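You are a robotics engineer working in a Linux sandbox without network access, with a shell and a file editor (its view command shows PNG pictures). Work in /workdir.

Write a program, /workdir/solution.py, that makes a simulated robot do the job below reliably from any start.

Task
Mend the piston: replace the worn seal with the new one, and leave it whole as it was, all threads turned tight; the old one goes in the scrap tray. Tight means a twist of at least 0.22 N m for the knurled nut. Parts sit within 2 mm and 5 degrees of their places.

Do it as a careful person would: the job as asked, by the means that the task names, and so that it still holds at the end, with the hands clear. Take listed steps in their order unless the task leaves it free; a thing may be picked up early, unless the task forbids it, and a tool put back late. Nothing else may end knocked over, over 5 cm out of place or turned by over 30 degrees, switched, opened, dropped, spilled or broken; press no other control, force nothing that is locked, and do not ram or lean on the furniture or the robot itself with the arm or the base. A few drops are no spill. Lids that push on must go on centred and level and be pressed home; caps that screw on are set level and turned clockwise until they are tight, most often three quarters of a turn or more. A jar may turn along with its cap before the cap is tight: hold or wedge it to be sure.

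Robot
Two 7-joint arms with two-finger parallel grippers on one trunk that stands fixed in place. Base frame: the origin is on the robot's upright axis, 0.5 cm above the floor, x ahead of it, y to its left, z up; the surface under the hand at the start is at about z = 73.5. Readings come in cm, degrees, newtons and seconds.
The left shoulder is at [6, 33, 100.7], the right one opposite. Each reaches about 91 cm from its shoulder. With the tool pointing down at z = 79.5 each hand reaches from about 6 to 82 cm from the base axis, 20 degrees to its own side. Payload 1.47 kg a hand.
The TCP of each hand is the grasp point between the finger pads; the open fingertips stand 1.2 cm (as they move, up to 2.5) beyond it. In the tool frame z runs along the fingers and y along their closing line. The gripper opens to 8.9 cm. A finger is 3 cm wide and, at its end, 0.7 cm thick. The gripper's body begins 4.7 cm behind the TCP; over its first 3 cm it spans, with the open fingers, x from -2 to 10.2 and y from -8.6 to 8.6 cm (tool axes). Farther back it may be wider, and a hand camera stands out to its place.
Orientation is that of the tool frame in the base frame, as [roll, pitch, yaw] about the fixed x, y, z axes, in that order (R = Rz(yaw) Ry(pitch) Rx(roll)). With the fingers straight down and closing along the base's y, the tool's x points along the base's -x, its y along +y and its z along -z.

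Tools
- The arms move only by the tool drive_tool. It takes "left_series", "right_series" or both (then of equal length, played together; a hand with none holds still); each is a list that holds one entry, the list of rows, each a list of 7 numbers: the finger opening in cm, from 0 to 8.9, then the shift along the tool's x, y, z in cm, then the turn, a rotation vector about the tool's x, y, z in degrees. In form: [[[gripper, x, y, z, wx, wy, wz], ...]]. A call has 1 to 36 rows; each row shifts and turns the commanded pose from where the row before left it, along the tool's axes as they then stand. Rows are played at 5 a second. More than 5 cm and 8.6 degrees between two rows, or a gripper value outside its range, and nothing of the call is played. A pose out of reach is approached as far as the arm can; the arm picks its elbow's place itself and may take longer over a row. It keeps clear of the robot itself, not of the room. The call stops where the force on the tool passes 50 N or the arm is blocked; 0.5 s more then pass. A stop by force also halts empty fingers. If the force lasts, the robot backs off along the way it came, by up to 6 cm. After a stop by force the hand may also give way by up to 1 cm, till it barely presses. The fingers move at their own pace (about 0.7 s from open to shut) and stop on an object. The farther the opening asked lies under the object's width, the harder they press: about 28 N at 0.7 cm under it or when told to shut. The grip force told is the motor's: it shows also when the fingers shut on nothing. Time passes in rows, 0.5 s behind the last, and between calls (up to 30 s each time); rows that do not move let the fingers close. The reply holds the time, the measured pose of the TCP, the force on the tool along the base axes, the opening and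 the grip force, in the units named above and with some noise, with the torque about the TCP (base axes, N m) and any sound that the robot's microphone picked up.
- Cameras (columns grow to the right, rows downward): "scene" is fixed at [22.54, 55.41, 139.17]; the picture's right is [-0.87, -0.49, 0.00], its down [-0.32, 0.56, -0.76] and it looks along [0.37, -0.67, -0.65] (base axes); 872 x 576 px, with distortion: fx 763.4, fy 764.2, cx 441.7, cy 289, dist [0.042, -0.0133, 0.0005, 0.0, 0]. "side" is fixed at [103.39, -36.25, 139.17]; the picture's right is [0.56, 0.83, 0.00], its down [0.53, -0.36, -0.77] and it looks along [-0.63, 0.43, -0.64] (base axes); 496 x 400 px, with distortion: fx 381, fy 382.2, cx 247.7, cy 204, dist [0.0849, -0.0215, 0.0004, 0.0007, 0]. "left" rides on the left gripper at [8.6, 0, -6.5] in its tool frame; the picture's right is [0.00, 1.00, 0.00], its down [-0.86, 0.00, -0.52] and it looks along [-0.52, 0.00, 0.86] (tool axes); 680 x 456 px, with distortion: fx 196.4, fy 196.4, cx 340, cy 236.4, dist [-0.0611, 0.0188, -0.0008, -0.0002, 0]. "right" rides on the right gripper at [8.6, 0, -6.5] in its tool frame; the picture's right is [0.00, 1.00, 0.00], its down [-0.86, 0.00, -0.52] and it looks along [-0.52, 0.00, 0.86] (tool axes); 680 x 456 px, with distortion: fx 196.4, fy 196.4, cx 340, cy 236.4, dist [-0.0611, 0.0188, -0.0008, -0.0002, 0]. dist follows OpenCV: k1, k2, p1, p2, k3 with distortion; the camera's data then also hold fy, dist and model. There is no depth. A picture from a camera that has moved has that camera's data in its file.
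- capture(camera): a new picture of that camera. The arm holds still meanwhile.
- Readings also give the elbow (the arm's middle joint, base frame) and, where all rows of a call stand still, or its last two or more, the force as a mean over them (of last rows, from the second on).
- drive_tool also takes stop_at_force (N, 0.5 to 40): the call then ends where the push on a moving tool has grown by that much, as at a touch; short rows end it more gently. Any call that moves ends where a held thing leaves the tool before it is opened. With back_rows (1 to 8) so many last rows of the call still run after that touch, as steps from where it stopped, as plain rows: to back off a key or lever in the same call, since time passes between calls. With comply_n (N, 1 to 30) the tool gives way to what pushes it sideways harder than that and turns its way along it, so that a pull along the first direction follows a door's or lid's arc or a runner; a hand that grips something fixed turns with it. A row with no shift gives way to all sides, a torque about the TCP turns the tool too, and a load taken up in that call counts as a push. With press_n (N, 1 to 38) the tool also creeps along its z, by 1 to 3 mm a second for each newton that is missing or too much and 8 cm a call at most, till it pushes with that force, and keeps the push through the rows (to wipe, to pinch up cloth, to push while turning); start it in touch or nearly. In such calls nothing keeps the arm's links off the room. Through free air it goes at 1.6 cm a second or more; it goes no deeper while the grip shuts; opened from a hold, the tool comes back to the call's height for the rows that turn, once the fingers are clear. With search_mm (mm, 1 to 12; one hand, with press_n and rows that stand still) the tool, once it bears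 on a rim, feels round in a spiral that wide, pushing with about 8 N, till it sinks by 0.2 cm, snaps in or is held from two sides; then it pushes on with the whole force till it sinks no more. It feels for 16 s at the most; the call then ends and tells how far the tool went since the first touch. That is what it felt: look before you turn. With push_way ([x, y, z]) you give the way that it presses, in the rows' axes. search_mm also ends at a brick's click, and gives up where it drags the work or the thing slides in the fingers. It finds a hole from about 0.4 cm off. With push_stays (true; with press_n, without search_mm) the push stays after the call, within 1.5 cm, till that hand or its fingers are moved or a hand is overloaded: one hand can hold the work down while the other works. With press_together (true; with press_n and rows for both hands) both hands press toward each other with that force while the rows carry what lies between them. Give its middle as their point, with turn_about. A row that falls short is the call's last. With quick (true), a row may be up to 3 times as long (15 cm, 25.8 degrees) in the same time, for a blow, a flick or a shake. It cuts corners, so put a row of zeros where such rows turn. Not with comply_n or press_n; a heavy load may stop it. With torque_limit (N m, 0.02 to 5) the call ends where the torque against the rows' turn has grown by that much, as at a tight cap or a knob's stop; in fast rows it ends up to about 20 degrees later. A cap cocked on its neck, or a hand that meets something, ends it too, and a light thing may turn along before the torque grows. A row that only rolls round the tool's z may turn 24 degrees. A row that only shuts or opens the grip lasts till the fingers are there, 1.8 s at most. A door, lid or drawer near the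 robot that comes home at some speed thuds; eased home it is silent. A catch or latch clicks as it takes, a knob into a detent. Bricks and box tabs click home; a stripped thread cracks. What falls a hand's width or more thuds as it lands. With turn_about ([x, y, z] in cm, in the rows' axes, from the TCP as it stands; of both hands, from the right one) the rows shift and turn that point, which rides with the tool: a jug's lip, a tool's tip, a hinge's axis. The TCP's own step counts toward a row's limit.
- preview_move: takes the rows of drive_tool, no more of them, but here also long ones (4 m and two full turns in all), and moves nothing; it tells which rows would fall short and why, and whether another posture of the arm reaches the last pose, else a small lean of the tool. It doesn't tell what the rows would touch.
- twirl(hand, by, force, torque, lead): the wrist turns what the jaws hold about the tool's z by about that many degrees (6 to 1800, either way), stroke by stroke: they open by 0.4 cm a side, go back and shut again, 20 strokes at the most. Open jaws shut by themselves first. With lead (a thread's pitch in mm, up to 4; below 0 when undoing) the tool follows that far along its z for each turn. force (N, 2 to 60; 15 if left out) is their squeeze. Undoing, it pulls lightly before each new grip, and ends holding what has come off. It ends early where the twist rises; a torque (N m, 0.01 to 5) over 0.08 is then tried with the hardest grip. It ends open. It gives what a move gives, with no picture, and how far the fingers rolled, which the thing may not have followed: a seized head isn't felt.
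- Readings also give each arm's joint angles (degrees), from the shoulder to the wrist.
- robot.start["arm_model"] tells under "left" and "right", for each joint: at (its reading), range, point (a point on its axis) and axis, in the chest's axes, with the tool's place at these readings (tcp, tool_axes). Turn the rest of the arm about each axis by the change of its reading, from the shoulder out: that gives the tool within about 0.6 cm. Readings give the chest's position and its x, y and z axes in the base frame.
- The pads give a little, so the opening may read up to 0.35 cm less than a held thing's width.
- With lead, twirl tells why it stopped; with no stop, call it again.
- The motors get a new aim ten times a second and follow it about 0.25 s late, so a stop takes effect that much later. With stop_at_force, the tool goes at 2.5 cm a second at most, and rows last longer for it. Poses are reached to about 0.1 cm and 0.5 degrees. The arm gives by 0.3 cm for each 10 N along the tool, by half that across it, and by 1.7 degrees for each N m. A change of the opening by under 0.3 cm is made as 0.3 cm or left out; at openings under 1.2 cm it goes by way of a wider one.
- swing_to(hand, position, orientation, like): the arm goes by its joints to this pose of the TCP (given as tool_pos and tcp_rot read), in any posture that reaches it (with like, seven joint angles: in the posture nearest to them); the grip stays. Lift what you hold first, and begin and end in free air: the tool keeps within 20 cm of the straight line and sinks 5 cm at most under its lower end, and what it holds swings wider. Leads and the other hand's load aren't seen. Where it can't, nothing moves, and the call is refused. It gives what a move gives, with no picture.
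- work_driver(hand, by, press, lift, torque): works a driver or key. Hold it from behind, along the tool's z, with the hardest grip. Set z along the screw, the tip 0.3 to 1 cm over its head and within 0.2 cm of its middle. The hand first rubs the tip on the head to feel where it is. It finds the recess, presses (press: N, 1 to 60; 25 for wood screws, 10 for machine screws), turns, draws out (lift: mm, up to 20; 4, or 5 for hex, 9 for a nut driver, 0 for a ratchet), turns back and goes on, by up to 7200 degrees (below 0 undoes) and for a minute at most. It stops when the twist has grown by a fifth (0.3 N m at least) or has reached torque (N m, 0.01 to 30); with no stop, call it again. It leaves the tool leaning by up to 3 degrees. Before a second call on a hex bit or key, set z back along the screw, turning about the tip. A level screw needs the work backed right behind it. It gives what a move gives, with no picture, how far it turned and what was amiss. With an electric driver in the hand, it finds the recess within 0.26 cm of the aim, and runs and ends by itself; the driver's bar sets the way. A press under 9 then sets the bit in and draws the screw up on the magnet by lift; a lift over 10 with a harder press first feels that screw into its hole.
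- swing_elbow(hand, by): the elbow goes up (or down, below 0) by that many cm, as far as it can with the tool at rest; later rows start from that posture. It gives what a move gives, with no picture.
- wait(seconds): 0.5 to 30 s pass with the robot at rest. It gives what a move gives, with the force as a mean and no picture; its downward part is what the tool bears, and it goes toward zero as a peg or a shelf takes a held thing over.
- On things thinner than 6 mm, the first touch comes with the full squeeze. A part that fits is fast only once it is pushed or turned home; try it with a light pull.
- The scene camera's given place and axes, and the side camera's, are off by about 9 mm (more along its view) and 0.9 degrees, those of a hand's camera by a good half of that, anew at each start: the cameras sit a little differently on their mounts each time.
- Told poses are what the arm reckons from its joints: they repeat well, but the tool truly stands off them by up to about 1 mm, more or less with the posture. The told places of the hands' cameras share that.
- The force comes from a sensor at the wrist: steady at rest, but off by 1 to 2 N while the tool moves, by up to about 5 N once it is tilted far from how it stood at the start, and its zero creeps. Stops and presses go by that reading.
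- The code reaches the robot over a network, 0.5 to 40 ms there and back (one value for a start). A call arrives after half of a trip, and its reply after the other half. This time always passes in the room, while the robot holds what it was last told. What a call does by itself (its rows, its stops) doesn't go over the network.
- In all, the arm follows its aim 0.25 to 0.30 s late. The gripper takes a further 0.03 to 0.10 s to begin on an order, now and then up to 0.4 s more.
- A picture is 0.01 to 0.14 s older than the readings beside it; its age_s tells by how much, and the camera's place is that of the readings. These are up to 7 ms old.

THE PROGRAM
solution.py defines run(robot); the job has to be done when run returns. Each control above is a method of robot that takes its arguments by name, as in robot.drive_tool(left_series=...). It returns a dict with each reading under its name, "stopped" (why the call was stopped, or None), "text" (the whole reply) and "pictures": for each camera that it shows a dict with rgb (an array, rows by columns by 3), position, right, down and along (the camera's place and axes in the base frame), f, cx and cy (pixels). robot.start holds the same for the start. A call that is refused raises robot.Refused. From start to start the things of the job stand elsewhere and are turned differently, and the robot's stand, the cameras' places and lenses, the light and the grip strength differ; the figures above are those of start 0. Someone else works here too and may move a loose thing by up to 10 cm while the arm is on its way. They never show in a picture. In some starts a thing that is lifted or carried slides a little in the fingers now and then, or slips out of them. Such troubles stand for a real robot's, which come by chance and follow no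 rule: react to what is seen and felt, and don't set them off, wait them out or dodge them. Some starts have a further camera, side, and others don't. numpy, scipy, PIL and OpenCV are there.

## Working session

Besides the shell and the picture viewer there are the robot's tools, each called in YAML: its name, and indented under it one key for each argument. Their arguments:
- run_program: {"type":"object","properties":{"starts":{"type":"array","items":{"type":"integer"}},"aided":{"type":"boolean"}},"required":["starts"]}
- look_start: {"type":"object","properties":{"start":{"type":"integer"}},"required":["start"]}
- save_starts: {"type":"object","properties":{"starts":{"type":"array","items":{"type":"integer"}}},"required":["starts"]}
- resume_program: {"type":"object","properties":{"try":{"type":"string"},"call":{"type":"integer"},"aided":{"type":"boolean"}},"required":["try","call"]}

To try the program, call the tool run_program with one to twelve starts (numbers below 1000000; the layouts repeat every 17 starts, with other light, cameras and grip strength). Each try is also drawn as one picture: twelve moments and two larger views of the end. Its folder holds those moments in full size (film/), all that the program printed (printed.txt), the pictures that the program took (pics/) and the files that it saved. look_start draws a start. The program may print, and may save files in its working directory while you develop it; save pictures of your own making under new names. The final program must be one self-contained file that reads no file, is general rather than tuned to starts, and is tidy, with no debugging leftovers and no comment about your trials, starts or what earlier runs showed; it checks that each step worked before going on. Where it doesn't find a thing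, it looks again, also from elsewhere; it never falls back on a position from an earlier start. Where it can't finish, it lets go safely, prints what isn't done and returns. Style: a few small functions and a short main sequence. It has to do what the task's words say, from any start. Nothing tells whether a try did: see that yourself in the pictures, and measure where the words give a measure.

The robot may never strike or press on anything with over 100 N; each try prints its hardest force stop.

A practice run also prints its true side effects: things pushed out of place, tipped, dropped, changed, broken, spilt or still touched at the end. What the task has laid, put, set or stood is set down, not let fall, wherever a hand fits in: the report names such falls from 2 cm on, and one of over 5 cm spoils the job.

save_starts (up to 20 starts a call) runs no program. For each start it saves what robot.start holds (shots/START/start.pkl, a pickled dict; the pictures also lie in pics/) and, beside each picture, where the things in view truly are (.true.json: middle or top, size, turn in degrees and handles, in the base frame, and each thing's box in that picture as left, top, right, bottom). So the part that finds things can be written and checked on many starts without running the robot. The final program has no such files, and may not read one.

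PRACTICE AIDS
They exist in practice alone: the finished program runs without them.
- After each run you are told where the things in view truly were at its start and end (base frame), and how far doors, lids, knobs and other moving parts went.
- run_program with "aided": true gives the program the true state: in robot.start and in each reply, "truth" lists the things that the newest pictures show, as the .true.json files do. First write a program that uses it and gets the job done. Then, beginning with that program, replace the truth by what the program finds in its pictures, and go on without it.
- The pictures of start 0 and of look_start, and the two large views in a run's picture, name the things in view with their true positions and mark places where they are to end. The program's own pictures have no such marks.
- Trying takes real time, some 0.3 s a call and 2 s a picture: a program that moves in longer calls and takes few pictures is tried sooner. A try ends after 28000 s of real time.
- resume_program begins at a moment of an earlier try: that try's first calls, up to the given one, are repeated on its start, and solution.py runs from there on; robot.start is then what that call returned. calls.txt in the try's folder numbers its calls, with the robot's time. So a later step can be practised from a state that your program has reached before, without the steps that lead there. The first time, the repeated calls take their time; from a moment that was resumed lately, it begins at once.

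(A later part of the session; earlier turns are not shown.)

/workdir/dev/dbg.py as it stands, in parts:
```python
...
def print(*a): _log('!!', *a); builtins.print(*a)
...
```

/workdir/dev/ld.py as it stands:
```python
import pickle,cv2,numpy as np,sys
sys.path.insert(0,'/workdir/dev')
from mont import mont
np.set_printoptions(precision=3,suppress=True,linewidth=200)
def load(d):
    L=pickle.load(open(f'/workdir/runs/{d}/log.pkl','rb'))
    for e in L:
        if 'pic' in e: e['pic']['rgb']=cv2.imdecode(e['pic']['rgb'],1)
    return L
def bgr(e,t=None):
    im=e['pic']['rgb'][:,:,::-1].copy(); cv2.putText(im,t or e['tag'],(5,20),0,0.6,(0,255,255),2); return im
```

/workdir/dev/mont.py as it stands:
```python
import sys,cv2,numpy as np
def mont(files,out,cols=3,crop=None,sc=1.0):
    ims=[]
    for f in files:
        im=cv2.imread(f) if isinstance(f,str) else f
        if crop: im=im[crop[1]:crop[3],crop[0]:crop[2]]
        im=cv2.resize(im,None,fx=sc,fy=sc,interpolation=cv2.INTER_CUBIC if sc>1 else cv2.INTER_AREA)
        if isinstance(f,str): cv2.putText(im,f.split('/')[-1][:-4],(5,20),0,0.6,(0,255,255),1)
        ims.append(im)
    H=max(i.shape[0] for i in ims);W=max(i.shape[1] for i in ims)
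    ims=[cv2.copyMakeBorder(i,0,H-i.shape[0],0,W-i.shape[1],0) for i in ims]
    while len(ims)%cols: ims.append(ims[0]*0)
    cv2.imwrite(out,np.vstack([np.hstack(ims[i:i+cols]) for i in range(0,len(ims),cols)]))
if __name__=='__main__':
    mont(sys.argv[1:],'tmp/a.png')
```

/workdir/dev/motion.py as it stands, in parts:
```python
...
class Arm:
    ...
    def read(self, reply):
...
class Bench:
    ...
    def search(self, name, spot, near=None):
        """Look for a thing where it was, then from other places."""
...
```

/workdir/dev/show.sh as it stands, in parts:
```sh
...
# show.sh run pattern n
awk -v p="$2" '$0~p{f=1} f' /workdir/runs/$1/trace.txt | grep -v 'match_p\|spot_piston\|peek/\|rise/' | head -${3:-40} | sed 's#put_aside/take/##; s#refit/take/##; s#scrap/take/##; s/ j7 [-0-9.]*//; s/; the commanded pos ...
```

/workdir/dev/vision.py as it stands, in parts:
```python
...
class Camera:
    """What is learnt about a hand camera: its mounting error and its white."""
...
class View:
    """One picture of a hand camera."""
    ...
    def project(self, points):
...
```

```bash
cd /workdir && grep -n -B22 -A6 -m1 'does not get to' runs/023_start202/trace.txt | sed 's#put_aside/take/##; s#refit/take/##' | cut -c1-330; tail -5 runs/023_start202/trace.txt | cut -c1-400; grep -n 'park\|calibrate' runs/023_start202/trace.txt | cut -c1-140 | head -20
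```

```text
68-50 208.7 put_aside/set_down/descend/nudge r [31.12, 13.48, 76.1] [179.9, 0.3, -178.3] F [-1.3, 0.0, 4.0] Tz 0.01 w 3.27 gf 27.7 j7 -99.9 
69-51 210.5 put_aside/set_down/set_jaws r [31.13, 13.47, 76.11] [-179.9, 0.2, -178.4] F [-0.3, 0.3, 0.1] Tz 0.0 w 4.2 gf 0.0 j7 -99.9 
70-52 217.1 put_aside/set_down/rise/move r [31.2, 13.45, 89.64] [-179.9, 0.2, -178.4] F [-0.5, 0.3, 0.0] Tz 0.01 w 4.2 gf 0.1 j7 -108.3 
71-53 218.4 put_aside/free_spot/peek/cross/move r [31.79, 17.89, 94.8] [179.9, -0.2, 178.3] F [-0.6, 0.1, 0.1] Tz 0.01 w 4.2 gf 0.1 j7 -103.5 
72-      {'knurled nut': ([31.1, 13.5, 74.2], -73.0, 0)}
73-55 220.3 take_off/feel_top/visit_piston/visit/search/peek/cross/move r [43.84, 17.81, 89.73] [179.9, 0.0, 178.2] F [-0.8, 0.4, 0.1] Tz 0.01 w 3.51 gf 0.1 j7 -111.6 
74-   > match_piston 0.43
75-   > spot_piston ('', (array([ 43.84,  17.92,  75.32, 195.13]), 1.0))
76-57 221.9 take_off/feel_top/travel/cross/move r [43.86, 17.99, 89.83] [179.9, 0.0, 178.3] F [-0.3, 0.0, 0.1] Tz 0.0 w 3.51 gf 0.1 j7 -111.7 
77-58 225.0 take_off/feel_top/descend r [43.81, 17.89, 86.96] [179.9, 0.0, 178.2] F [-0.5, 0.4, 1.2] Tz 0.02 w 3.51 gf 0.3 j7 -110.9 row 13 (right hand): touch
78-59 226.0 take_off/feel_top/descend/nudge r [43.86, 17.94, 86.96] [179.9, 0.1, 178.2] F [-0.3, 0.4, 3.1] Tz 0.02 w 3.51 gf 0.0 j7 -110.9 
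79-   > feel_top end plate 0.02 axis err [0.04 0.02]
80-60 227.2 take_off/move r [43.81, 17.88, 87.72] [179.9, 0.0, 178.3] F [-0.5, 0.4, 0.0] Tz 0.01 w 3.51 gf 0.1 j7 -111.1 
81-61 228.6 take_off/set_jaws r [43.81, 17.89, 87.72] [-179.7, 0.2, 178.3] F [-0.2, 0.3, 0.2] Tz 0.02 w 6.99 gf 0.1 j7 -110.9 
82-62 230.3 take_off/grip/descend r [43.83, 17.89, 85.98] [-179.7, 0.1, 178.3] F [-0.7, -0.2, -0.1] Tz 0.02 w 6.99 gf 0.1 j7 -110.5 
83-63 231.9 take_off/grip/set_jaws r [43.83, 17.89, 85.99] [-179.7, 0.2, 178.3] F [-0.6, -0.2, 0.3] Tz 0.03 w 4.68 gf 28.3 j7 -110.5 
84-   > grip ('end plate', 'hold', array([-0.01,  0.  ,  2.47]), 'err', array([0.04, 0.02, 0.01]))
85-64 234.5 rise/move r [43.81, 17.95, 89.84] [-179.7, 0.1, 178.3] F [-0.1, 0.3, -1.2] Tz 0.01 w 4.68 gf 28.3 j7 -111.5 
86-65 235.9 put_aside/set_down/hover/travel/cross/move r [30.21, 21.65, 89.85] [179.9, -0.1, -178.2] F [-0.5, 0.4, -1.5] Tz 0.02 w 4.68 gf 28.4 j7 -101.4  right hand out of reach, approached as far as the arm can: row 4 (row 4: the arm would meet the other arm; short by 0.8 cm and 0.0 degrees)
87-66 236.7 put_aside/set_down/hover/travel/cross/move r [30.17, 21.69, 89.88] [179.8, -0.1, -178.1] F [-0.5, 0.6, -1.4] Tz 0.01 w 4.68 gf 28.2 j7 -101.4  right hand out of reach, approached as far as the arm can: row 1 (row 1: the arm would meet the other arm; short by 0.9 cm and 0.0 degrees)
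88-67 237.5 put_aside/set_down/hover/travel/cross/move r [30.17, 21.68, 89.88] [179.8, -0.1, -178.1] F [-0.7, 0.6, -1.4] Tz 0.01 w 4.68 gf 27.4 j7 -101.4  right hand out of reach, approached as far as the arm can: row 1 (row 1: the arm would meet the other arm; short by 0.9 cm and 0.0 degrees)
89-68 238.2 put_aside/set_down/hover/travel/cross/move r [30.17, 21.68, 89.88] [179.8, -0.1, -178.1] F [-0.4, 0.3, -1.5] Tz 0.01 w 4.68 gf 27.5 j7 -101.4  right hand out of reach, approached as far as the arm can: row 1 (row 1: the arm would meet the other arm; short by 0.9 cm and 0.0 degrees)
90:!! Trouble: the right hand does not get to [29.3 21.9 89.8].
91-69 239.6 empty_hand/free_spot/peek/cross/move r [31.79, 17.94, 94.77] [-179.8, -0.1, 177.9] F [-0.7, 0.4, -1.4] Tz 0.01 w 4.68 gf 27.8 j7 -102.8 
92-      {'end plate': ([31.8, 17.9, 92.7], -75.0, 0)}
93-71 240.7 empty_hand/set_down/hover/travel/cross/move r [29.68, 21.48, 90.4] [179.9, 0.1, -178.2] F [-0.2, 0.5, -1.4] Tz 0.02 w 4.68 gf 28.0 j7 -100.9  right hand out of reach, approached as far as the arm can: row 2 (row 2: the arm would meet the other arm; short by 0.9 cm and 1.0 degrees)
94-72 241.5 empty_hand/set_down/hover/travel/cross/move r [29.7, 21.46, 90.43] [179.9, 0.1, -178.3] F [-0.4, 0.2, -1.4] Tz 0.02 w 4.68 gf 28.3 j7 -101.0  right hand out of reach, approached as far as the arm can: row 1 (row 1: the arm would meet the other arm; short by 0.8 cm and 0.0 degrees)
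95-73 242.2 empty_hand/set_down/hover/travel/cross/move r [29.7, 21.46, 90.43] [179.9, 0.1, -178.3] F [-0.5, 0.1, -1.3] Tz 0.02 w 4.68 gf 27.6 j7 -101.0  right hand out of reach, approached as far as the arm can: row 1 (row 1: the arm would meet the other arm; short by 0.8 cm and 0.0 degrees)
96-74 243.0 empty_hand/set_down/hover/travel/cross/move r [29.7, 21.45, 90.42] [179.9, 0.1, -178.3] F [-0.3, 0.1, -1.1] Tz 0.02 w 4.68 gf 28.0 j7 -101.0  right hand out of reach, approached as far as the arm can: row 1 (row 1: the arm would meet the other arm; short by 0.8 cm and 0.0 degrees)
125 300.0 withdraw/set_jaws r [29.69, 21.53, 75.59] [179.7, 0.2, -178.7] F [-0.2, 0.5, 0.3] Tz 0.03 w 6.99 gf 0.1 j7 -94.7 
126 306.8 withdraw/park/rise/move r [29.68, 21.43, 89.85] [179.7, 0.2, -178.7] F [-0.4, 0.5, 0.0] Tz 0.02 w 6.99 gf 0.1 j7 -100.0 
127 308.4 withdraw/park/move r [27.64, 16.82, 96.26] [179.8, 0.2, -178.7] F [-0.5, 0.4, 0.2] Tz 0.03 w 6.99 gf 0.0 j7 -104.2 
128 311.1 withdraw/park r [36.04, -32.93, 105.32] [-180.0, 0.1, 140.1] F [-0.1, 0.5, 0.2] Tz 0.03 w 6.99 gf 0.0 j7 -130.3 
!! Not done: put aside the end plate, put aside the guide ring, scrap the worn seal, refit the new seal, refit the guide ring, refit the end plate, refit the knurled nut.
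2:1 1.4 survey/park/move l [33.26, 34.78, 108.28] [179.9, -0.1, 180.0] F [0.0, -0.2, -0.2] Tz 0.0 w 8.88 gf 0.1 j7 -148.1 
3:2 2.9 survey/park l [36.03, 33.0, 105.76] [-179.9, 0.1, -139.9] F [-0.2, -0.2, -0.1] Tz 0.0 w 8.88 gf 0.1 j7 -130.0 
4:3 4.3 survey/park/move r [42.26, -4.55, 108.06] [180.0, 0.0, -179.9] F [-0.4, 0.4, -0.1] Tz 0.0 w 8.88 gf 0.1 j7 -142.4 
5:4 6.5 survey/park r [36.06, -32.89, 105.83] [-179.9, 0.3, 140.0] F [-0.2, 0.2, -0.2] Tz 0.0 w 8.88 gf 0.1 j7 -129.9 
12:9 16.4 survey/choose_arm/calibrate/search/peek/cross/move r [43.95, 17.89, 90.29] [179.9, 0.0, 178.2] F [-0.3, 0.3, -0.2] Tz 0.0 w 8.88 g
15:11 20.2 survey/choose_arm/calibrate/peek/cross/move r [40.14, 10.11, 90.31] [-179.9, 0.1, 96.2] F [-0.3, 0.2, 0.2] Tz 0.0 w 8.88 gf 0.0 j
18:13 23.5 survey/choose_arm/calibrate/peek/cross/move r [39.76, 21.13, 102.56] [180.0, -0.2, 165.7] F [1.4, -5.0, -3.0] Tz -0.2 w 8.79 gf 0
21:15 25.9 survey/choose_arm/calibrate/peek/cross/move r [41.31, 10.36, 90.61] [-179.9, 0.4, -158.6] F [-0.4, 0.4, 0.0] Tz 0.0 w 8.88 gf 0.1
24:17 27.9 survey/choose_arm/calibrate/peek/cross/move r [46.31, 20.03, 90.33] [180.0, 0.0, -153.9] F [-0.4, 0.2, -0.1] Tz -0.01 w 8.88 gf 0
28:19 30.1 survey/choose_arm/calibrate/visit_piston/visit/search/peek/cross/move r [43.91, 17.86, 90.23] [179.9, 0.0, 178.3] F [-0.2, 0.4, -
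154:126 306.8 withdraw/park/rise/move r [29.68, 21.43, 89.85] [179.7, 0.2, -178.7] F [-0.4, 0.5, 0.0] Tz 0.02 w 6.99 gf 0.1 j7 -100.0 
155:127 308.4 withdraw/park/move r [27.64, 16.82, 96.26] [179.8, 0.2, -178.7] F [-0.5, 0.4, 0.2] Tz 0.03 w 6.99 gf 0.0 j7 -104.2 
156:128 311.1 withdraw/park r [36.04, -32.93, 105.32] [-180.0, 0.1, 140.1] F [-0.1, 0.5, 0.2] Tz 0.03 w 6.99 gf 0.0 j7 -130.3 
```

View /workdir/runs/023_start202/film.png

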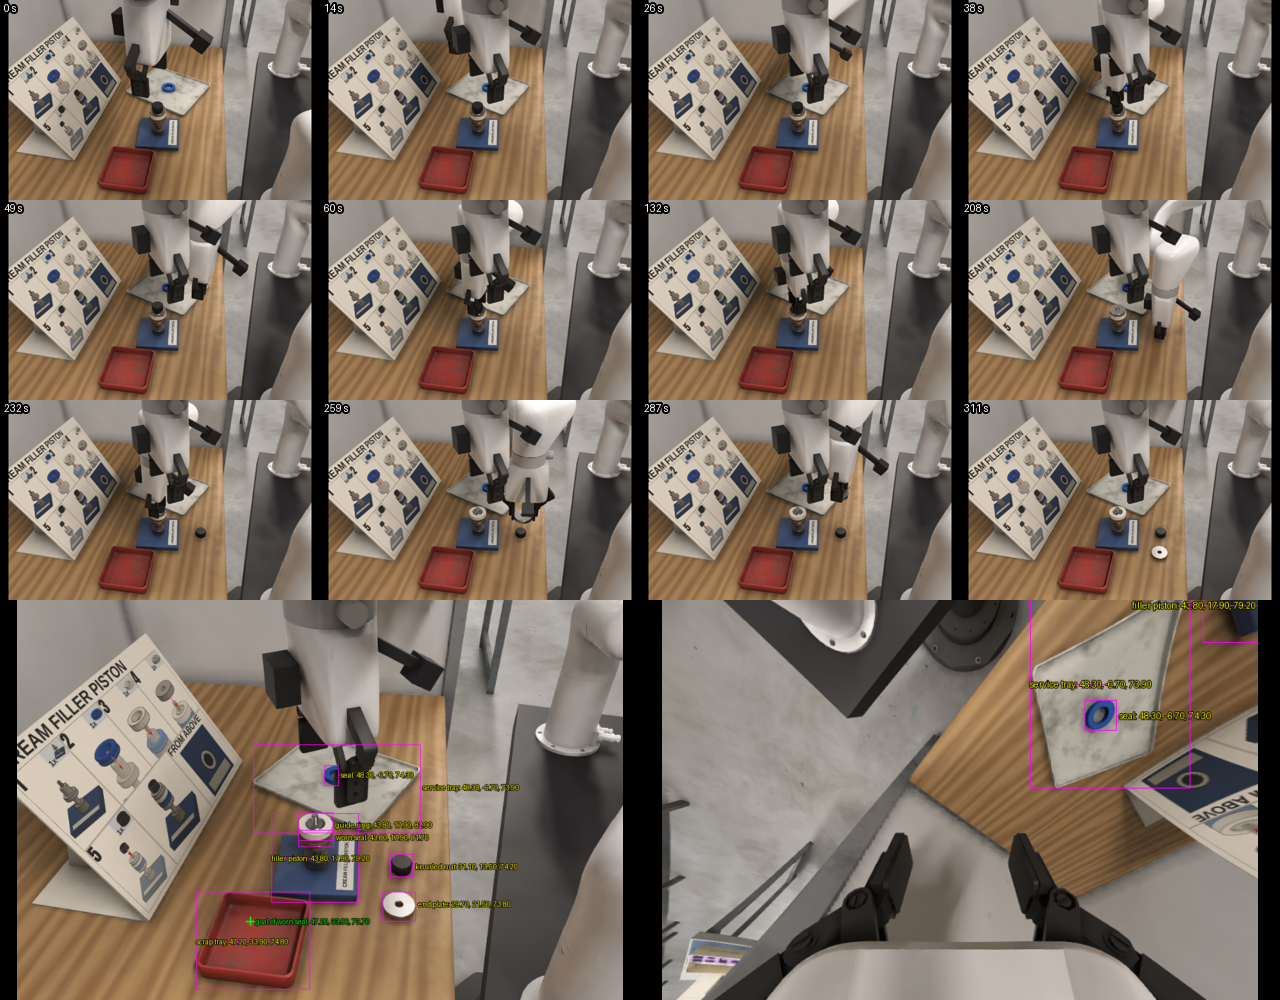

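```bash
cd /workdir && ls runs/023_start202/film | head -20; cat > dev/near.py <<'EOF'
import sys,re,numpy as np
for d in sys.argv[1:]:
    best=(99,);F=(0,);use={'l':0,'r':0}
    park={}
    for l in open(d+'/trace.txt'):
        m=re.match(r'(\d+) [\d.]+ (\S+) ([lr]) (\[.*?\]) (\[.*?\]) F (\[.*?\])',l)
        if not m: continue
        p=np.array(eval(m[4]));h=m[3];use[h]+=1;park[h]=p
        o=park.get('r' if h=='l' else 'l')
        if o is None or int(m[1])<5: continue
        dd=np.linalg.norm((p-o)[:2]); f=np.linalg.norm(eval(m[6]))
        if dd<best[0]: best=(round(float(dd),1),m[1],h,p.round(0).tolist(),m[2][-40:])
        if m[2].endswith('cross/move') and f>F[0]: F=(round(float(f),1),m[1])
    print(d[5:],use,best,'maxF',F)
EOF
python dev/near.py runs/022* runs/023*
```

```text
00_0s.png
01_14s.png
02_26s.png
03_38s.png
04_49s.png
05_60s.png
06_132s.png
07_208s.png
08_232s.png
09_259s.png
10_287s.png
11_311s.png
022_start103 {'l': 71, 'r': 177} (19.6, '87', 'r', [35.0, 13.0, 77.0], 'put_aside/set_down/set_jaws') maxF (1.8, '254')
022_start104 {'l': 199, 'r': 5} (20.7, '119', 'l', [47.0, -16.0, 90.0], 'ake/pick_up/visit/search/peek/cross/move') maxF (1.3, '196')
022_start106 {'l': 172, 'r': 48} (32.7, '65', 'l', [51.0, -4.0, 78.0], 'put_aside/set_down/descend') maxF (1.9, '64')
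022_start108 {'l': 36, 'r': 174} (26.6, '199', 'r', [48.0, 9.0, 91.0], 'refit/take/rise/move') maxF (2.2, '200')
022_start109 {'l': 192, 'r': 5} (26.1, '120', 'l', [54.0, -14.0, 91.0], 'ake/pick_up/visit/search/peek/cross/move') maxF (2.3, '188')
022_start110 {'l': 38, 'r': 173} (18.4, '80', 'r', [44.0, 17.0, 78.0], 'put_aside/set_down/descend') maxF (1.5, '61')
022_start111 {'l': 36, 'r': 168} (14.9, '83', 'r', [43.0, 20.0, 76.0], 'put_aside/set_down/set_jaws') maxF (1.4, '201')
022_start113 {'l': 168, 'r': 58} (31.9, '205', 'l', [56.0, -8.0, 91.0], 'ake/pick_up/visit/search/peek/cross/move') maxF (1.7, '213')
022_start114 {'l': 200, 'r': 5} (18.9, '118', 'l', [48.0, -18.0, 91.0], 'ake/pick_up/visit/search/peek/cross/move') maxF (1.3, '198')
022_start115 {'l': 161, 'r': 49} (32.0, '125', 'r', [55.0, 8.0, 103.0], 'ake/choose_arm/calibrate/peek/cross/move') maxF (1.3, '205')
022_start116 {'l': 96, 'r': 112} (16.4, '180', 'r', [43.0, 18.0, 91.0], 'refit/take/rise/move') maxF (1.6, '205')
022_start118 {'l': 196, 'r': 26} (34.2, '158', 'l', [48.0, -1.0, 90.0], 'refit/take/rise/move') maxF (2.1, '221')
023_start103 {'l': 39, 'r': 180} (19.6, '194', 'r', [35.0, 13.0, 77.0], 'refit/take/pick_up/grip/set_jaws') maxF (2.2, '81')
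023_start114 {'l': 202, 'r': 5} (19.0, '119', 'l', [48.0, -18.0, 91.0], 'ake/pick_up/visit/search/peek/cross/move') maxF (1.3, '194')
023_start200 {'l': 162, 'r': 48} (31.8, '127', 'r', [55.0, 8.0, 103.0], 'ake/choose_arm/calibrate/peek/cross/move') maxF (1.5, '64')
023_start201 {'l': 36, 'r': 176} (16.5, '170', 'r', [43.0, 18.0, 90.0], 'ake/pick_up/visit/search/peek/cross/move') maxF (1.7, '202')
023_start202 {'l': 2, 'r': 101} (12.4, '13', 'r', [40.0, 21.0, 103.0], 'vey/choose_arm/calibrate/peek/cross/move') maxF (6.0, '13')
023_start203 {'l': 302, 'r': 26} (25.2, '305', 'l', [50.0, -12.0, 103.0], 'ake/pick_up/visit/search/peek/cross/move') maxF (1.8, '369')
023_start204 {'l': 37, 'r': 167} (20.6, '178', 'r', [42.0, 13.0, 91.0], 'refit/take/rise/move') maxF (1.0, '203')
023_start205 {'l': 37, 'r': 171} (18.8, '180', 'r', [34.0, 14.0, 77.0], 'refit/take/pick_up/grip/set_jaws') maxF (1.8, '63')
023_start206 {'l': 211, 'r': 5} (20.8, '118', 'l', [47.0, -16.0, 90.0], 'ake/pick_up/visit/search/peek/cross/move') maxF (2.1, '209')
023_start207 {'l': 36, 'r': 186} (24.5, '174', 'r', [46.0, 11.0, 77.0], 'refit/take/pick_up/grip/descend') maxF (2.0, '219')
023_start208 {'l': 160, 'r': 47} (32.0, '179', 'l', [43.0, -2.0, 91.0], 'refit/take/rise/move') maxF (1.7, '64')
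023_start209 {'l': 2, 'r': 193} (37.2, '111', 'r', [57.0, 2.0, 77.0], 'scrap/set_down/set_jaws') maxF (1.8, '186')
```

```bash
cd /workdir && ls shots | head -30; python - <<'EOF'
import cv2,glob,sys
sys.path.insert(0,'dev')
from mont import mont
ims=[]
for s in range(17):
    f=glob.glob(f'shots/{s}/pics/*scene.png')
    im=cv2.resize(cv2.imread(f[0]),(400,264)); cv2.putText(im,str(s),(5,25),0,0.9,(0,0,255),2); ims.append(im)
mont(ims,'tmp/a.png',cols=5)
EOF
```

```text
0
1
10
11
12
13
14
15
16
2
3
4
5
6
7
8
9
```

View /workdir/tmp/a.png

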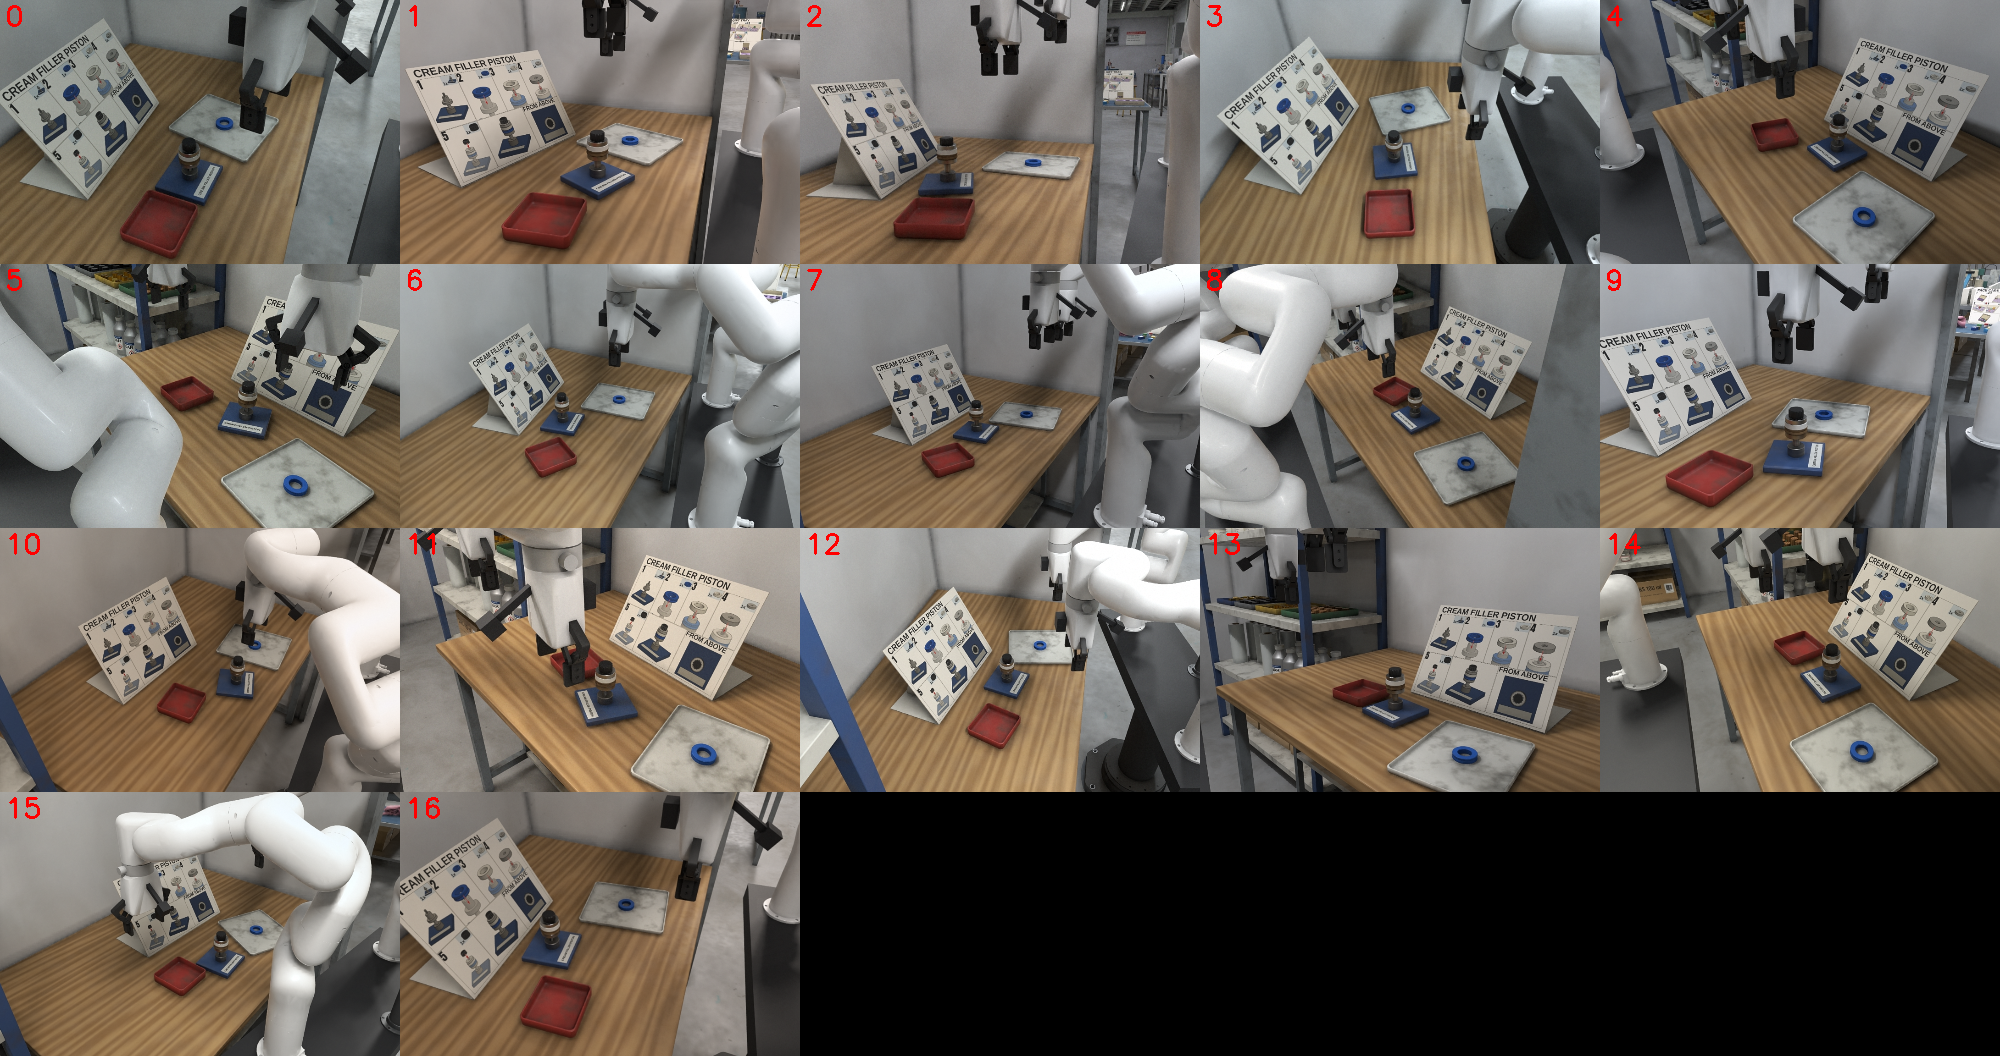

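```bash
cd /workdir && grep -n -B12 -A42 -m1 'not in the fingers' runs/023_start203/trace.txt | grep -v 'match_piston\|spot_piston\|peek/' | sed 's#put_aside/take/##; s#refit/take/##; s/ j7 [-0-9.]*//; s/; the commanded pose.*//; s/^[0-9]*-//' | cut -c1-170; grep "'knurled nut': " runs/023_start203/trace.txt | grep -o "'knurled nut': ([^)]*)" | uniq
```

```text
37 47.5 take_off/feel_top/descend/nudge l [68.87, 3.87, 89.71] [179.8, 0.0, -169.9] F [-0.4, 0.9, 3.5] Tz -0.01 w 1.52 gf 0.1 
   > feel_top knurled nut -0.02 axis err [ 0.04 -0.01]
38 48.6 take_off/move l [68.89, 3.92, 90.49] [179.7, 0.0, -169.9] F [0.2, -0.1, 0.6] Tz -0.01 w 1.56 gf 0.0 
39 50.2 take_off/set_jaws l [68.89, 3.92, 90.49] [179.7, 0.0, -169.9] F [0.2, -0.1, 0.6] Tz 0.0 w 5.36 gf 0.0 
40 52.1 take_off/grip/descend l [68.82, 3.83, 88.14] [179.7, 0.0, -169.9] F [0.0, 0.2, 0.5] Tz 0.0 w 5.36 gf 0.1 
41 53.4 take_off/grip/set_jaws l [68.82, 3.84, 88.15] [179.7, 0.0, -169.9] F [-0.2, 0.8, 0.8] Tz 0.0 w 3.36 gf 27.2 
   > grip ('knurled nut', 'hold', array([-0.03,  0.  ,  2.71]), 'err', array([ 0.04, -0.01,  0.13]))
42 124.5 take_off/work_loose/twirl l [68.85, 3.84, 88.61] [-179.4, -0.5, 140.7] F [0.5, -0.1, 0.3] Tz -0.01 w 5.08 gf 0.0  fingers rolled: -1030.0 strokes: 6
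43 170.6 take_off/work_loose/twirl l [68.88, 3.86, 89.31] [-179.7, 0.2, 141.1] F [0.4, 0.4, 0.1] Tz -0.01 w 3.36 gf 27.4 it has come off its thread and is still held fing
44 172.1 rise/move l [68.89, 3.87, 90.72] [-179.7, 0.2, 141.1] F [0.1, 0.0, -0.1] Tz -0.02 w 3.36 gf 27.8 
45 179.8 put_aside/set_down/hover/travel/cross/move l [58.24, 3.67, 90.73] [-180.0, 0.1, -109.4] F [0.4, 0.0, -0.1] Tz -0.01 w 3.36 gf 28.1 
46 181.3 put_aside/set_down/hover/travel/cross/move l [56.52, 3.63, 90.7] [-179.8, 0.0, -148.6] F [0.0, -0.2, -0.1] Tz -0.01 w 1.48 gf 0.0 row 6 (left hand): the held thi
65:!! Trouble: the knurled nut is not in the fingers.
47 182.8 empty_hand/set_jaws l [56.51, 3.63, 90.7] [-179.8, 0.0, -148.6] F [0.1, 0.0, -0.1] Tz -0.01 w 4.56 gf 0.1 
   > match_part ('knurled nut', 1.27)
   > match_part ('knurled nut', 1.29)
   > match_part ('knurled nut', 1.27)
   > spot_part ('knurled nut', (array([58.68,  6.07, 74.49]), 0.88))
   > match_part ('knurled nut', 1.26)
   > match_part ('knurled nut', 1.27)
   > match_part ('knurled nut', 1.23)
   > spot_part ('knurled nut', (array([58.67,  6.08, 74.58]), 0.81))
54 192.3 pick_up/hover/travel/cross/move l [58.68, 6.06, 90.78] [179.9, -0.2, -172.2] F [0.1, 0.0, 0.5] Tz 0.0 w 5.36 gf 0.1 
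55 197.0 pick_up/descend l [58.72, 6.03, 81.64] [-179.7, 0.3, -172.3] F [0.1, 0.0, 0.5] Tz 0.0 w 5.36 gf 0.1 
   > match_part ('knurled nut', 1.04)
   > match_part ('knurled nut', 1.21)
   > match_part ('knurled nut', 1.03)
   > spot_part ('knurled nut', (array([58.73,  6.09, 74.41]), 0.65))
57 200.0 pick_up/grip/descend l [58.7, 6.1, 77.03] [-179.7, 0.3, -172.2] F [0.3, 0.4, 0.5] Tz 0.0 w 5.36 gf 0.1 
58 201.5 pick_up/grip/set_jaws l [58.7, 6.1, 77.05] [-179.7, 0.4, -172.2] F [0.4, 0.5, 0.9] Tz 0.0 w 3.36 gf 28.2 
   > grip ('knurled nut', 'hold', array([-0.04, -0.  ,  2.67]), 'err', array([-10.04,   2.19, -10.93]))
59 208.0 rise/move l [58.63, 6.14, 90.78] [-179.7, 0.4, -172.2] F [0.5, -0.2, 0.7] Tz -0.01 w 3.36 gf 28.2 
60 209.6 put_aside/set_down/hover/travel/cross/move l [57.14, -4.13, 90.64] [180.0, -0.3, 179.1] F [0.6, 0.1, 0.3] Tz 0.0 w 3.36 gf 28.0 
61 215.3 put_aside/set_down/descend l [57.07, -4.08, 78.68] [180.0, -0.3, 179.2] F [0.4, 0.3, 0.0] Tz 0.0 w 3.36 gf 27.9 
62 217.7 put_aside/set_down/descend l [57.13, -4.1, 77.07] [180.0, -0.3, 179.2] F [-0.2, 0.1, 1.1] Tz 0.0 w 3.36 gf 28.6 row 10 (left hand): touch
63 218.6 put_aside/set_down/descend/nudge l [57.08, -4.12, 77.06] [-179.8, 0.0, 179.2] F [0.8, -0.4, 3.3] Tz 0.0 w 3.36 gf 28.0 
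64 219.9 put_aside/set_down/set_jaws l [57.03, -4.07, 76.87] [179.8, -0.2, 179.2] F [0.5, 0.2, 0.5] Tz -0.01 w 4.24 gf 0.1 
65 226.4 put_aside/set_down/rise/move l [57.1, -4.09, 90.89] [179.8, -0.2, 179.2] F [0.5, 0.1, 0.4] Tz -0.01 w 4.24 gf 0.0 
      {'knurled nut': ([57.1, -3.7, 75.0], 159.0, 180)}
70 231.3 take_off/feel_top/travel/cross/move l [68.87, 3.95, 90.67] [179.9, 0.0, -169.7] F [0.2, 0.3, 0.2] Tz 0.0 w 3.52 gf 0.0 
71 234.3 take_off/feel_top/descend l [68.85, 3.94, 87.87] [-180.0, 0.0, -169.7] F [0.1, 0.4, 0.7] Tz 0.0 w 3.52 gf 0.1 row 12 (left hand): touch
72 235.2 take_off/feel_top/descend/nudge l [68.85, 3.93, 87.87] [-180.0, 0.0, -169.7] F [-0.4, 0.7, 3.0] Tz -0.01 w 3.52 gf 0.0 
   > feel_top end plate 0.01 axis err [0.07 0.03]
73 236.3 take_off/move l [68.85, 3.95, 88.65] [179.9, 0.0, -169.7] F [0.5, 0.0, 0.2] Tz -0.02 w 3.52 gf 0.1 
74 237.8 take_off/set_jaws l [68.85, 3.96, 88.65] [179.9, 0.0, -169.7] F [0.6, -0.2, 0.3] Tz -0.02 w 7.04 gf 0.0 
75 239.5 take_off/grip/descend l [68.82, 3.93, 86.93] [179.9, 0.0, -169.7] F [0.4, 0.0, 0.4] Tz -0.01 w 7.04 gf 0.0 
76 241.1 take_off/grip/set_jaws l [68.82, 3.92, 86.94] [-180.0, 0.0, -169.7] F [-0.1, -0.2, 0.4] Tz -0.01 w 4.76 gf 28.0 
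   > grip ('end plate', 'hold', array([-0.05, -0.  ,  2.5 ]), 'err', array([0.07, 0.03, 0.13]))
'knurled nut': ([68.8, 3.9, 86.2], -87.0, 0)
'knurled nut': ([57.1, -3.7, 75.0], 159.0, 180)
'knurled nut': ([53.6, -3.8, 75.8], 90.0, 90)
'knurled nut': ([57.3, 3.9, 93.4], 95.0, 90)
'knurled nut': ([55.7, 3.8, 75.8], 93.0, 90)
'knurled nut': ([68.9, 3.9, 88.9], 96.0, 89)
```

```bash
cd /workdir && awk '/feel_top end plate/{n++} n>=2' runs/023_start203/trace.txt | grep -v 'match_p\|spot_piston\|peek/\|rise/\|travel/' | sed 's#put_aside/take/##; s#refit/take/##; s/ j7 [-0-9.]*//; s/; the commanded pose.*//; s/ \[-\?1[78][0-9.]*, [-0-9.]*, / [/; s/Tz [-0-9.]* //' | cut -c1-150 | head -48; python - <<'EOF'
import sys; sys.path.insert(0,'/workdir/dev')
from ld import *
L=load('023_start203'); print([(e['n'],e['tag'][-24:]) for e in L if e['tag'].endswith('pick_up/look')])
EOF
```

```text
   > feel_top end plate 0.02 axis err [ 0.04 -0.03]
   > spot_part ('knurled nut', (array([57.13, -3.67, 74.25]), 0.81))
251 571.4 pick_up/descend l [57.17, -3.66, 81.63] [179.2] F [1.2, 0.1, -0.3] w 5.4 gf 0.0 
   > spot_part ('knurled nut', (array([57.1 , -3.69, 74.36]), 0.79))
253 574.4 pick_up/grip/descend l [57.14, -3.68, 77.04] [179.2] F [0.8, -0.4, -0.4] w 5.4 gf 0.0 
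254 575.9 pick_up/grip/set_jaws l [57.14, -3.68, 77.05] [179.7] F [0.7, -0.5, 0.0] w 3.36 gf 27.6 
   > grip ('knurled nut', 'hold', array([ 0.06, -0.  ,  2.67]), 'err', array([-0.01,  0.02,  0.27]))
!! Trouble: the knurled nut is not in the fingers.
256 579.5 empty_hand/set_jaws l [57.08, -3.66, 81.24] [179.7] F [0.9, -0.4, -0.4] w 4.6 gf 0.1 
      {'knurled nut': ([53.6, -3.8, 75.8], 90.0, 90)}
   > spot_part ('knurled nut', (array([53.61, -3.73, 74.49]), 0.5))
   > spot_part ('knurled nut', (array([53.37, -3.76, 74.99]), 0.56))
263 593.6 pick_up/descend l [53.39, -3.75, 81.69] [-177.4] F [0.8, -0.2, -0.5] w 5.4 gf 0.0 
   > spot_part ('knurled nut', (array([54.19, -3.74, 74.33]), 0.54))
265 596.2 pick_up/grip/descend l [53.19, -3.81, 78.03] [-177.4] F [1.0, -0.2, -0.2] w 5.4 gf 0.1 
266 597.8 pick_up/grip/set_jaws l [53.19, -3.81, 78.04] [-177.4] F [1.0, -0.3, -0.1] w 3.32 gf 28.1 
   > grip ('knurled nut', 'hold', array([-0.08,  0.  ,  2.67]), 'err', array([-0.33,  0.03,  0.46]))
      {'knurled nut': ([57.3, 3.9, 93.4], 95.0, 90)}
271 612.7 refit/set_down/descend l [55.31, 3.54, 78.71] [-175.7] F [0.9, -0.1, -0.1] w 3.32 gf 27.9 
272 614.3 refit/set_down/descend l [55.35, 3.57, 78.03] [-175.7] F [0.9, -0.4, 0.2] w 3.32 gf 27.9 row 5 (left hand): touch
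273 615.2 refit/set_down/descend/nudge l [55.37, 3.55, 78.03] [-175.8] F [0.4, -0.5, 3.1] w 3.32 gf 27.5 
274 616.5 refit/set_down/set_jaws l [55.33, 3.63, 77.85] [-175.3] F [0.9, -0.2, 0.1] w 4.24 gf 0.1 
      {'knurled nut': ([55.7, 3.8, 75.8], 93.0, 90)}
   > spot_part ('knurled nut', (array([55.43,  3.82, 75.1 ]), 0.54))
279 629.7 pick_up/descend l [55.4, 3.79, 81.68] [-175.8] F [1.5, 0.0, -0.1] w 5.44 gf 0.1 
   > spot_part ('knurled nut', (array([56.22,  3.84, 74.5 ]), 0.52))
281 632.3 pick_up/grip/descend l [55.66, 3.81, 77.75] [-175.8] F [1.0, -0.2, -0.2] w 5.44 gf 0.1 
282 633.7 pick_up/grip/set_jaws l [55.66, 3.82, 77.75] [-175.8] F [1.0, 0.0, 0.0] w 3.36 gf 28.4 
   > grip ('knurled nut', 'hold', array([-0.07,  0.  ,  2.69]), 'err', array([0.01, 0.03, 0.16]))
      {'knurled nut': ([68.9, 3.9, 88.9], 96.0, 89)}
287 644.4 refit/slip_on/descend l [68.74, 3.89, 89.83] [-169.8] F [1.1, -0.2, -0.1] w 3.36 gf 27.9 
288 645.7 refit/slip_on/descend l [68.77, 3.89, 89.65] [-169.8] F [1.0, -0.2, 0.3] w 3.36 gf 27.9 row 4 (left hand): touch
289 646.6 refit/slip_on/descend/nudge l [68.77, 3.88, 89.65] [-169.8] F [0.8, 0.1, 2.6] w 3.36 gf 27.8 
290 651.9 refit/slip_on/wiggle l [68.75, 3.84, 89.65] [-169.9] F [2.0, -1.2, 2.3] w 3.36 gf 28.4 
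291 652.8 refit/slip_on/push/nudge l [68.74, 3.84, 89.65] [-169.9] F [0.9, 0.3, 4.8] w 3.36 gf 27.7 
292 669.0 refit/tighten/twirl l [68.74, 3.82, 89.29] [10.0] F [1.1, -0.3, 0.3] w 0.0 gf 22.7 the grip shut on nothing heard: thud fingers rolled: 0.0 
!! Trouble: the knurled nut is not in the fingers.
293 670.5 empty_hand/set_jaws l [68.74, 3.83, 89.29] [10.0] F [1.2, -0.2, 0.3] w 4.64 gf 0.1 
298 682.9 take_off/feel_top/descend l [68.85, 3.84, 89.0] [-110.0] F [1.3, -0.5, 0.0] w 1.64 gf 0.0 
   > feel_top knurled nut -0.73 axis err [ 0.06 -0.01]
299 684.0 take_off/move l [68.89, 3.84, 90.02] [-110.0] F [0.9, -0.1, -0.1] w 1.64 gf 0.0 
   > spot_part ('knurled nut', None)
   > spot_part ('knurled nut', None)
   > spot_part ('knurled nut', None)
   > spot_part ('knurled nut', (array([78.52,  8.83, 72.72]), 0.96))
   > spot_part ('knurled nut', (array([77.36,  9.42, 73.93]), 0.67))
312 745.2 pick_up/descend l [77.38, 9.4, 81.79] [-18.5] F [1.6, 0.0, -0.1] w 5.44 gf 0.1 
   > spot_part ('knurled nut', None)
[(56, '_aside/take/pick_up/look'), (150, 'refit/take/pick_up/look'), (168, 'refit/take/pick_up/look'), (208, 'refit/take/pick_up/look'), (230, 'refit/take/pick_up/look'), (252, 'refit/take/pick_up/look'), (264, 'refit/take/pick_up/look'), (280, 'refit/take/pick_up/look'), (313, 'refit/take/pick_up/look'), (327, 'refit/take/pick_up/look'), (341, 'refit/take/pick_up/look'), (355, 'refit/take/pick_up/look'), (371, 'refit/take/pick_up/look'), (388, 'refit/take/pick_up/look'), (402, 'refit/take/pick_up/look')]
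```

```bash
cd /workdir/dev && cat > t8.py <<'EOF'
from ld import *
ims=[]
for d,sel in [a.split(':') for a in sys.argv[1:]]:
    L=load(d)
    for i in map(int,sel.split(',')):
        e=L[i] if i<0 else min(L,key=lambda e:abs(e['n']-i))
        ims.append(cv2.resize(e['pic']['rgb'][165:300,270:410,::-1],None,fx=3,fy=3,interpolation=cv2.INTER_CUBIC))
        cv2.putText(ims[-1],f"{d[4:]} {e['n']} {e['h']} {e['tag'][-14:]}",(5,20),0,0.6,(0,255,255),1)
mont(ims,'/workdir/tmp/a.png',cols=4)
EOF
python - <<'EOF'
import sys; sys.path.insert(0,'/workdir/dev')
from ld import *
L=load('023_start204'); print([(e['n']) for e in L if e['tag'].endswith('pick_up/look')])
EOF
python t8.py 023_start203:53,56,252,261,264,280 023_start204:207,210
```

```text
[136, 175, 197, 219]
```

View /workdir/tmp/a.png

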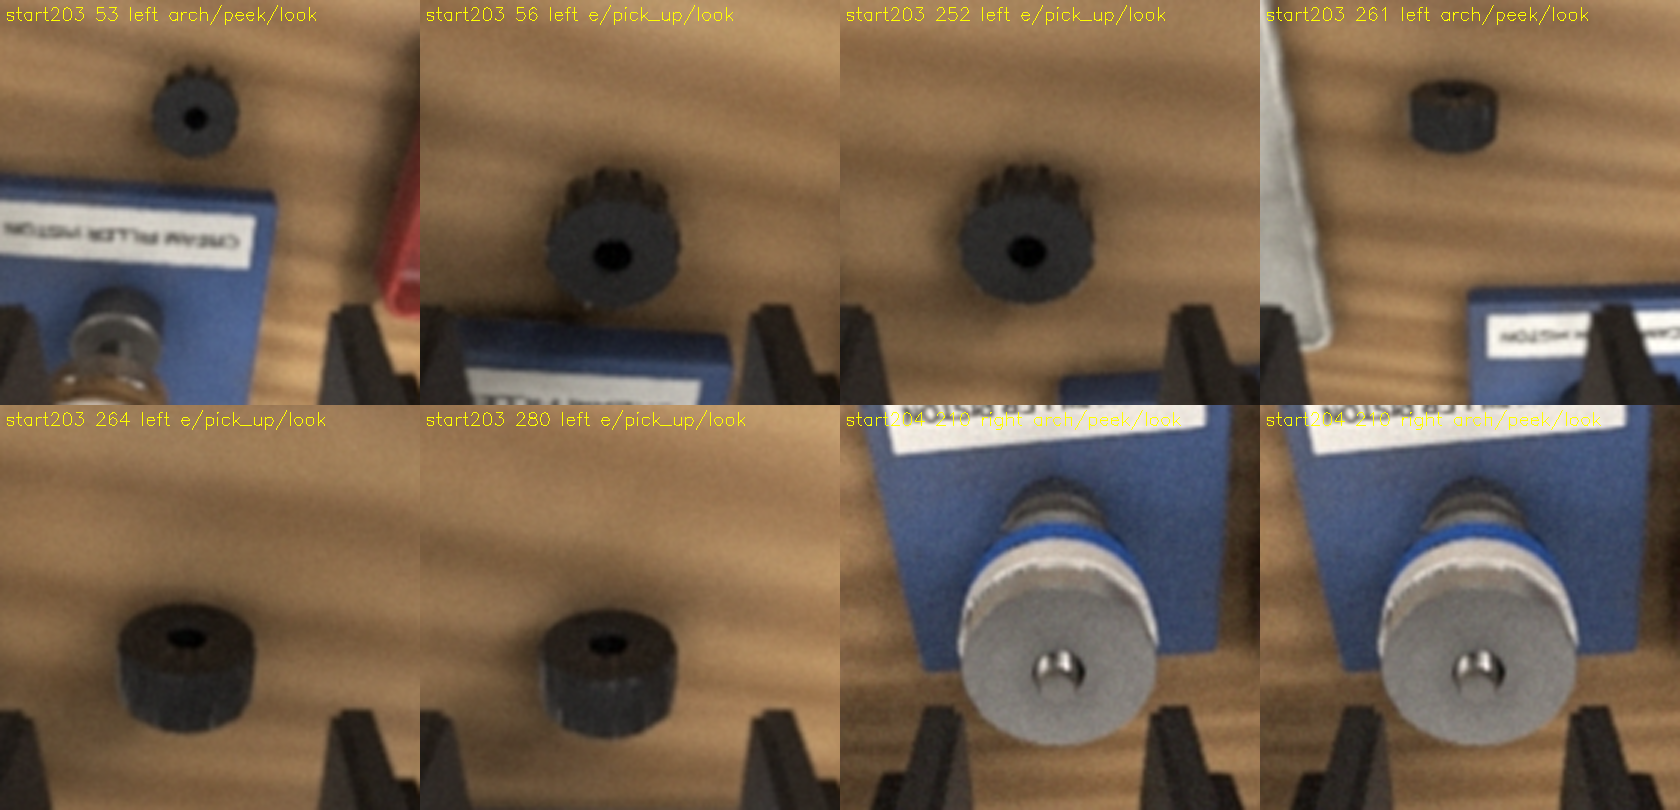

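```bash
cd /workdir/dev && cp vision.py ../old/vision_v4.py && cp motion.py ../old/motion_v4.py && cat > t9.py <<'EOF'
from ld import *
import glob,os
from vision import *
ims=[]
for f in sorted(glob.glob('/workdir/runs/0[12]*/log.pkl')):
    d=f.split('/')[-2]; T=open(f.replace('log.pkl','trace.txt')).read()
    import re
    if not re.search(r', (6\d|7\d|8\d|9\d|10\d|11\d)\)',T): continue
    L=load(d); seen={}
    for e in L:
        if 'cam' not in e: continue
        for k,(c,y,t) in e['truth'].items():
            if 55<t<125 and c[2]<e['table']+6 and 'leaf' not in k:
                cam=Camera(); cam.mount,cam.white=e['cam']; u,v=View(e['pic'],cam).project(np.array(c)).astype(int)
                if 40<u<640 and 40<v<290:
                    seen.setdefault((k,tuple(np.round(c))),[]).append(e['n'])
                    if len(seen[(k,tuple(np.round(c)))])<=2:
                        im=cv2.resize(e['pic']['rgb'][v-40:v+40,u-40:u+40,::-1],None,fx=2.5,fy=2.5,interpolation=cv2.INTER_CUBIC); cv2.putText(im,f"{d} {e['n']}",(3,14),0,0.45,(0,255,255),1); cv2.putText(im,f"{k} {t}",(3,194),0,0.45,(0,255,255),1); ims.append(im)
    print(d,{(k[0],):v[:6] for k,v in seen.items()})
mont(ims,'/workdir/tmp/a.png',cols=8)
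EOF
python t9.py
```

```text
018_start4 {('guide ring',): [361, 367, 369, 371, 373, 375]}
020_start0 {('knurled nut',): [344, 350, 354, 360, 366, 369]}
023_start203 {('knurled nut',): [277, 280]}
```

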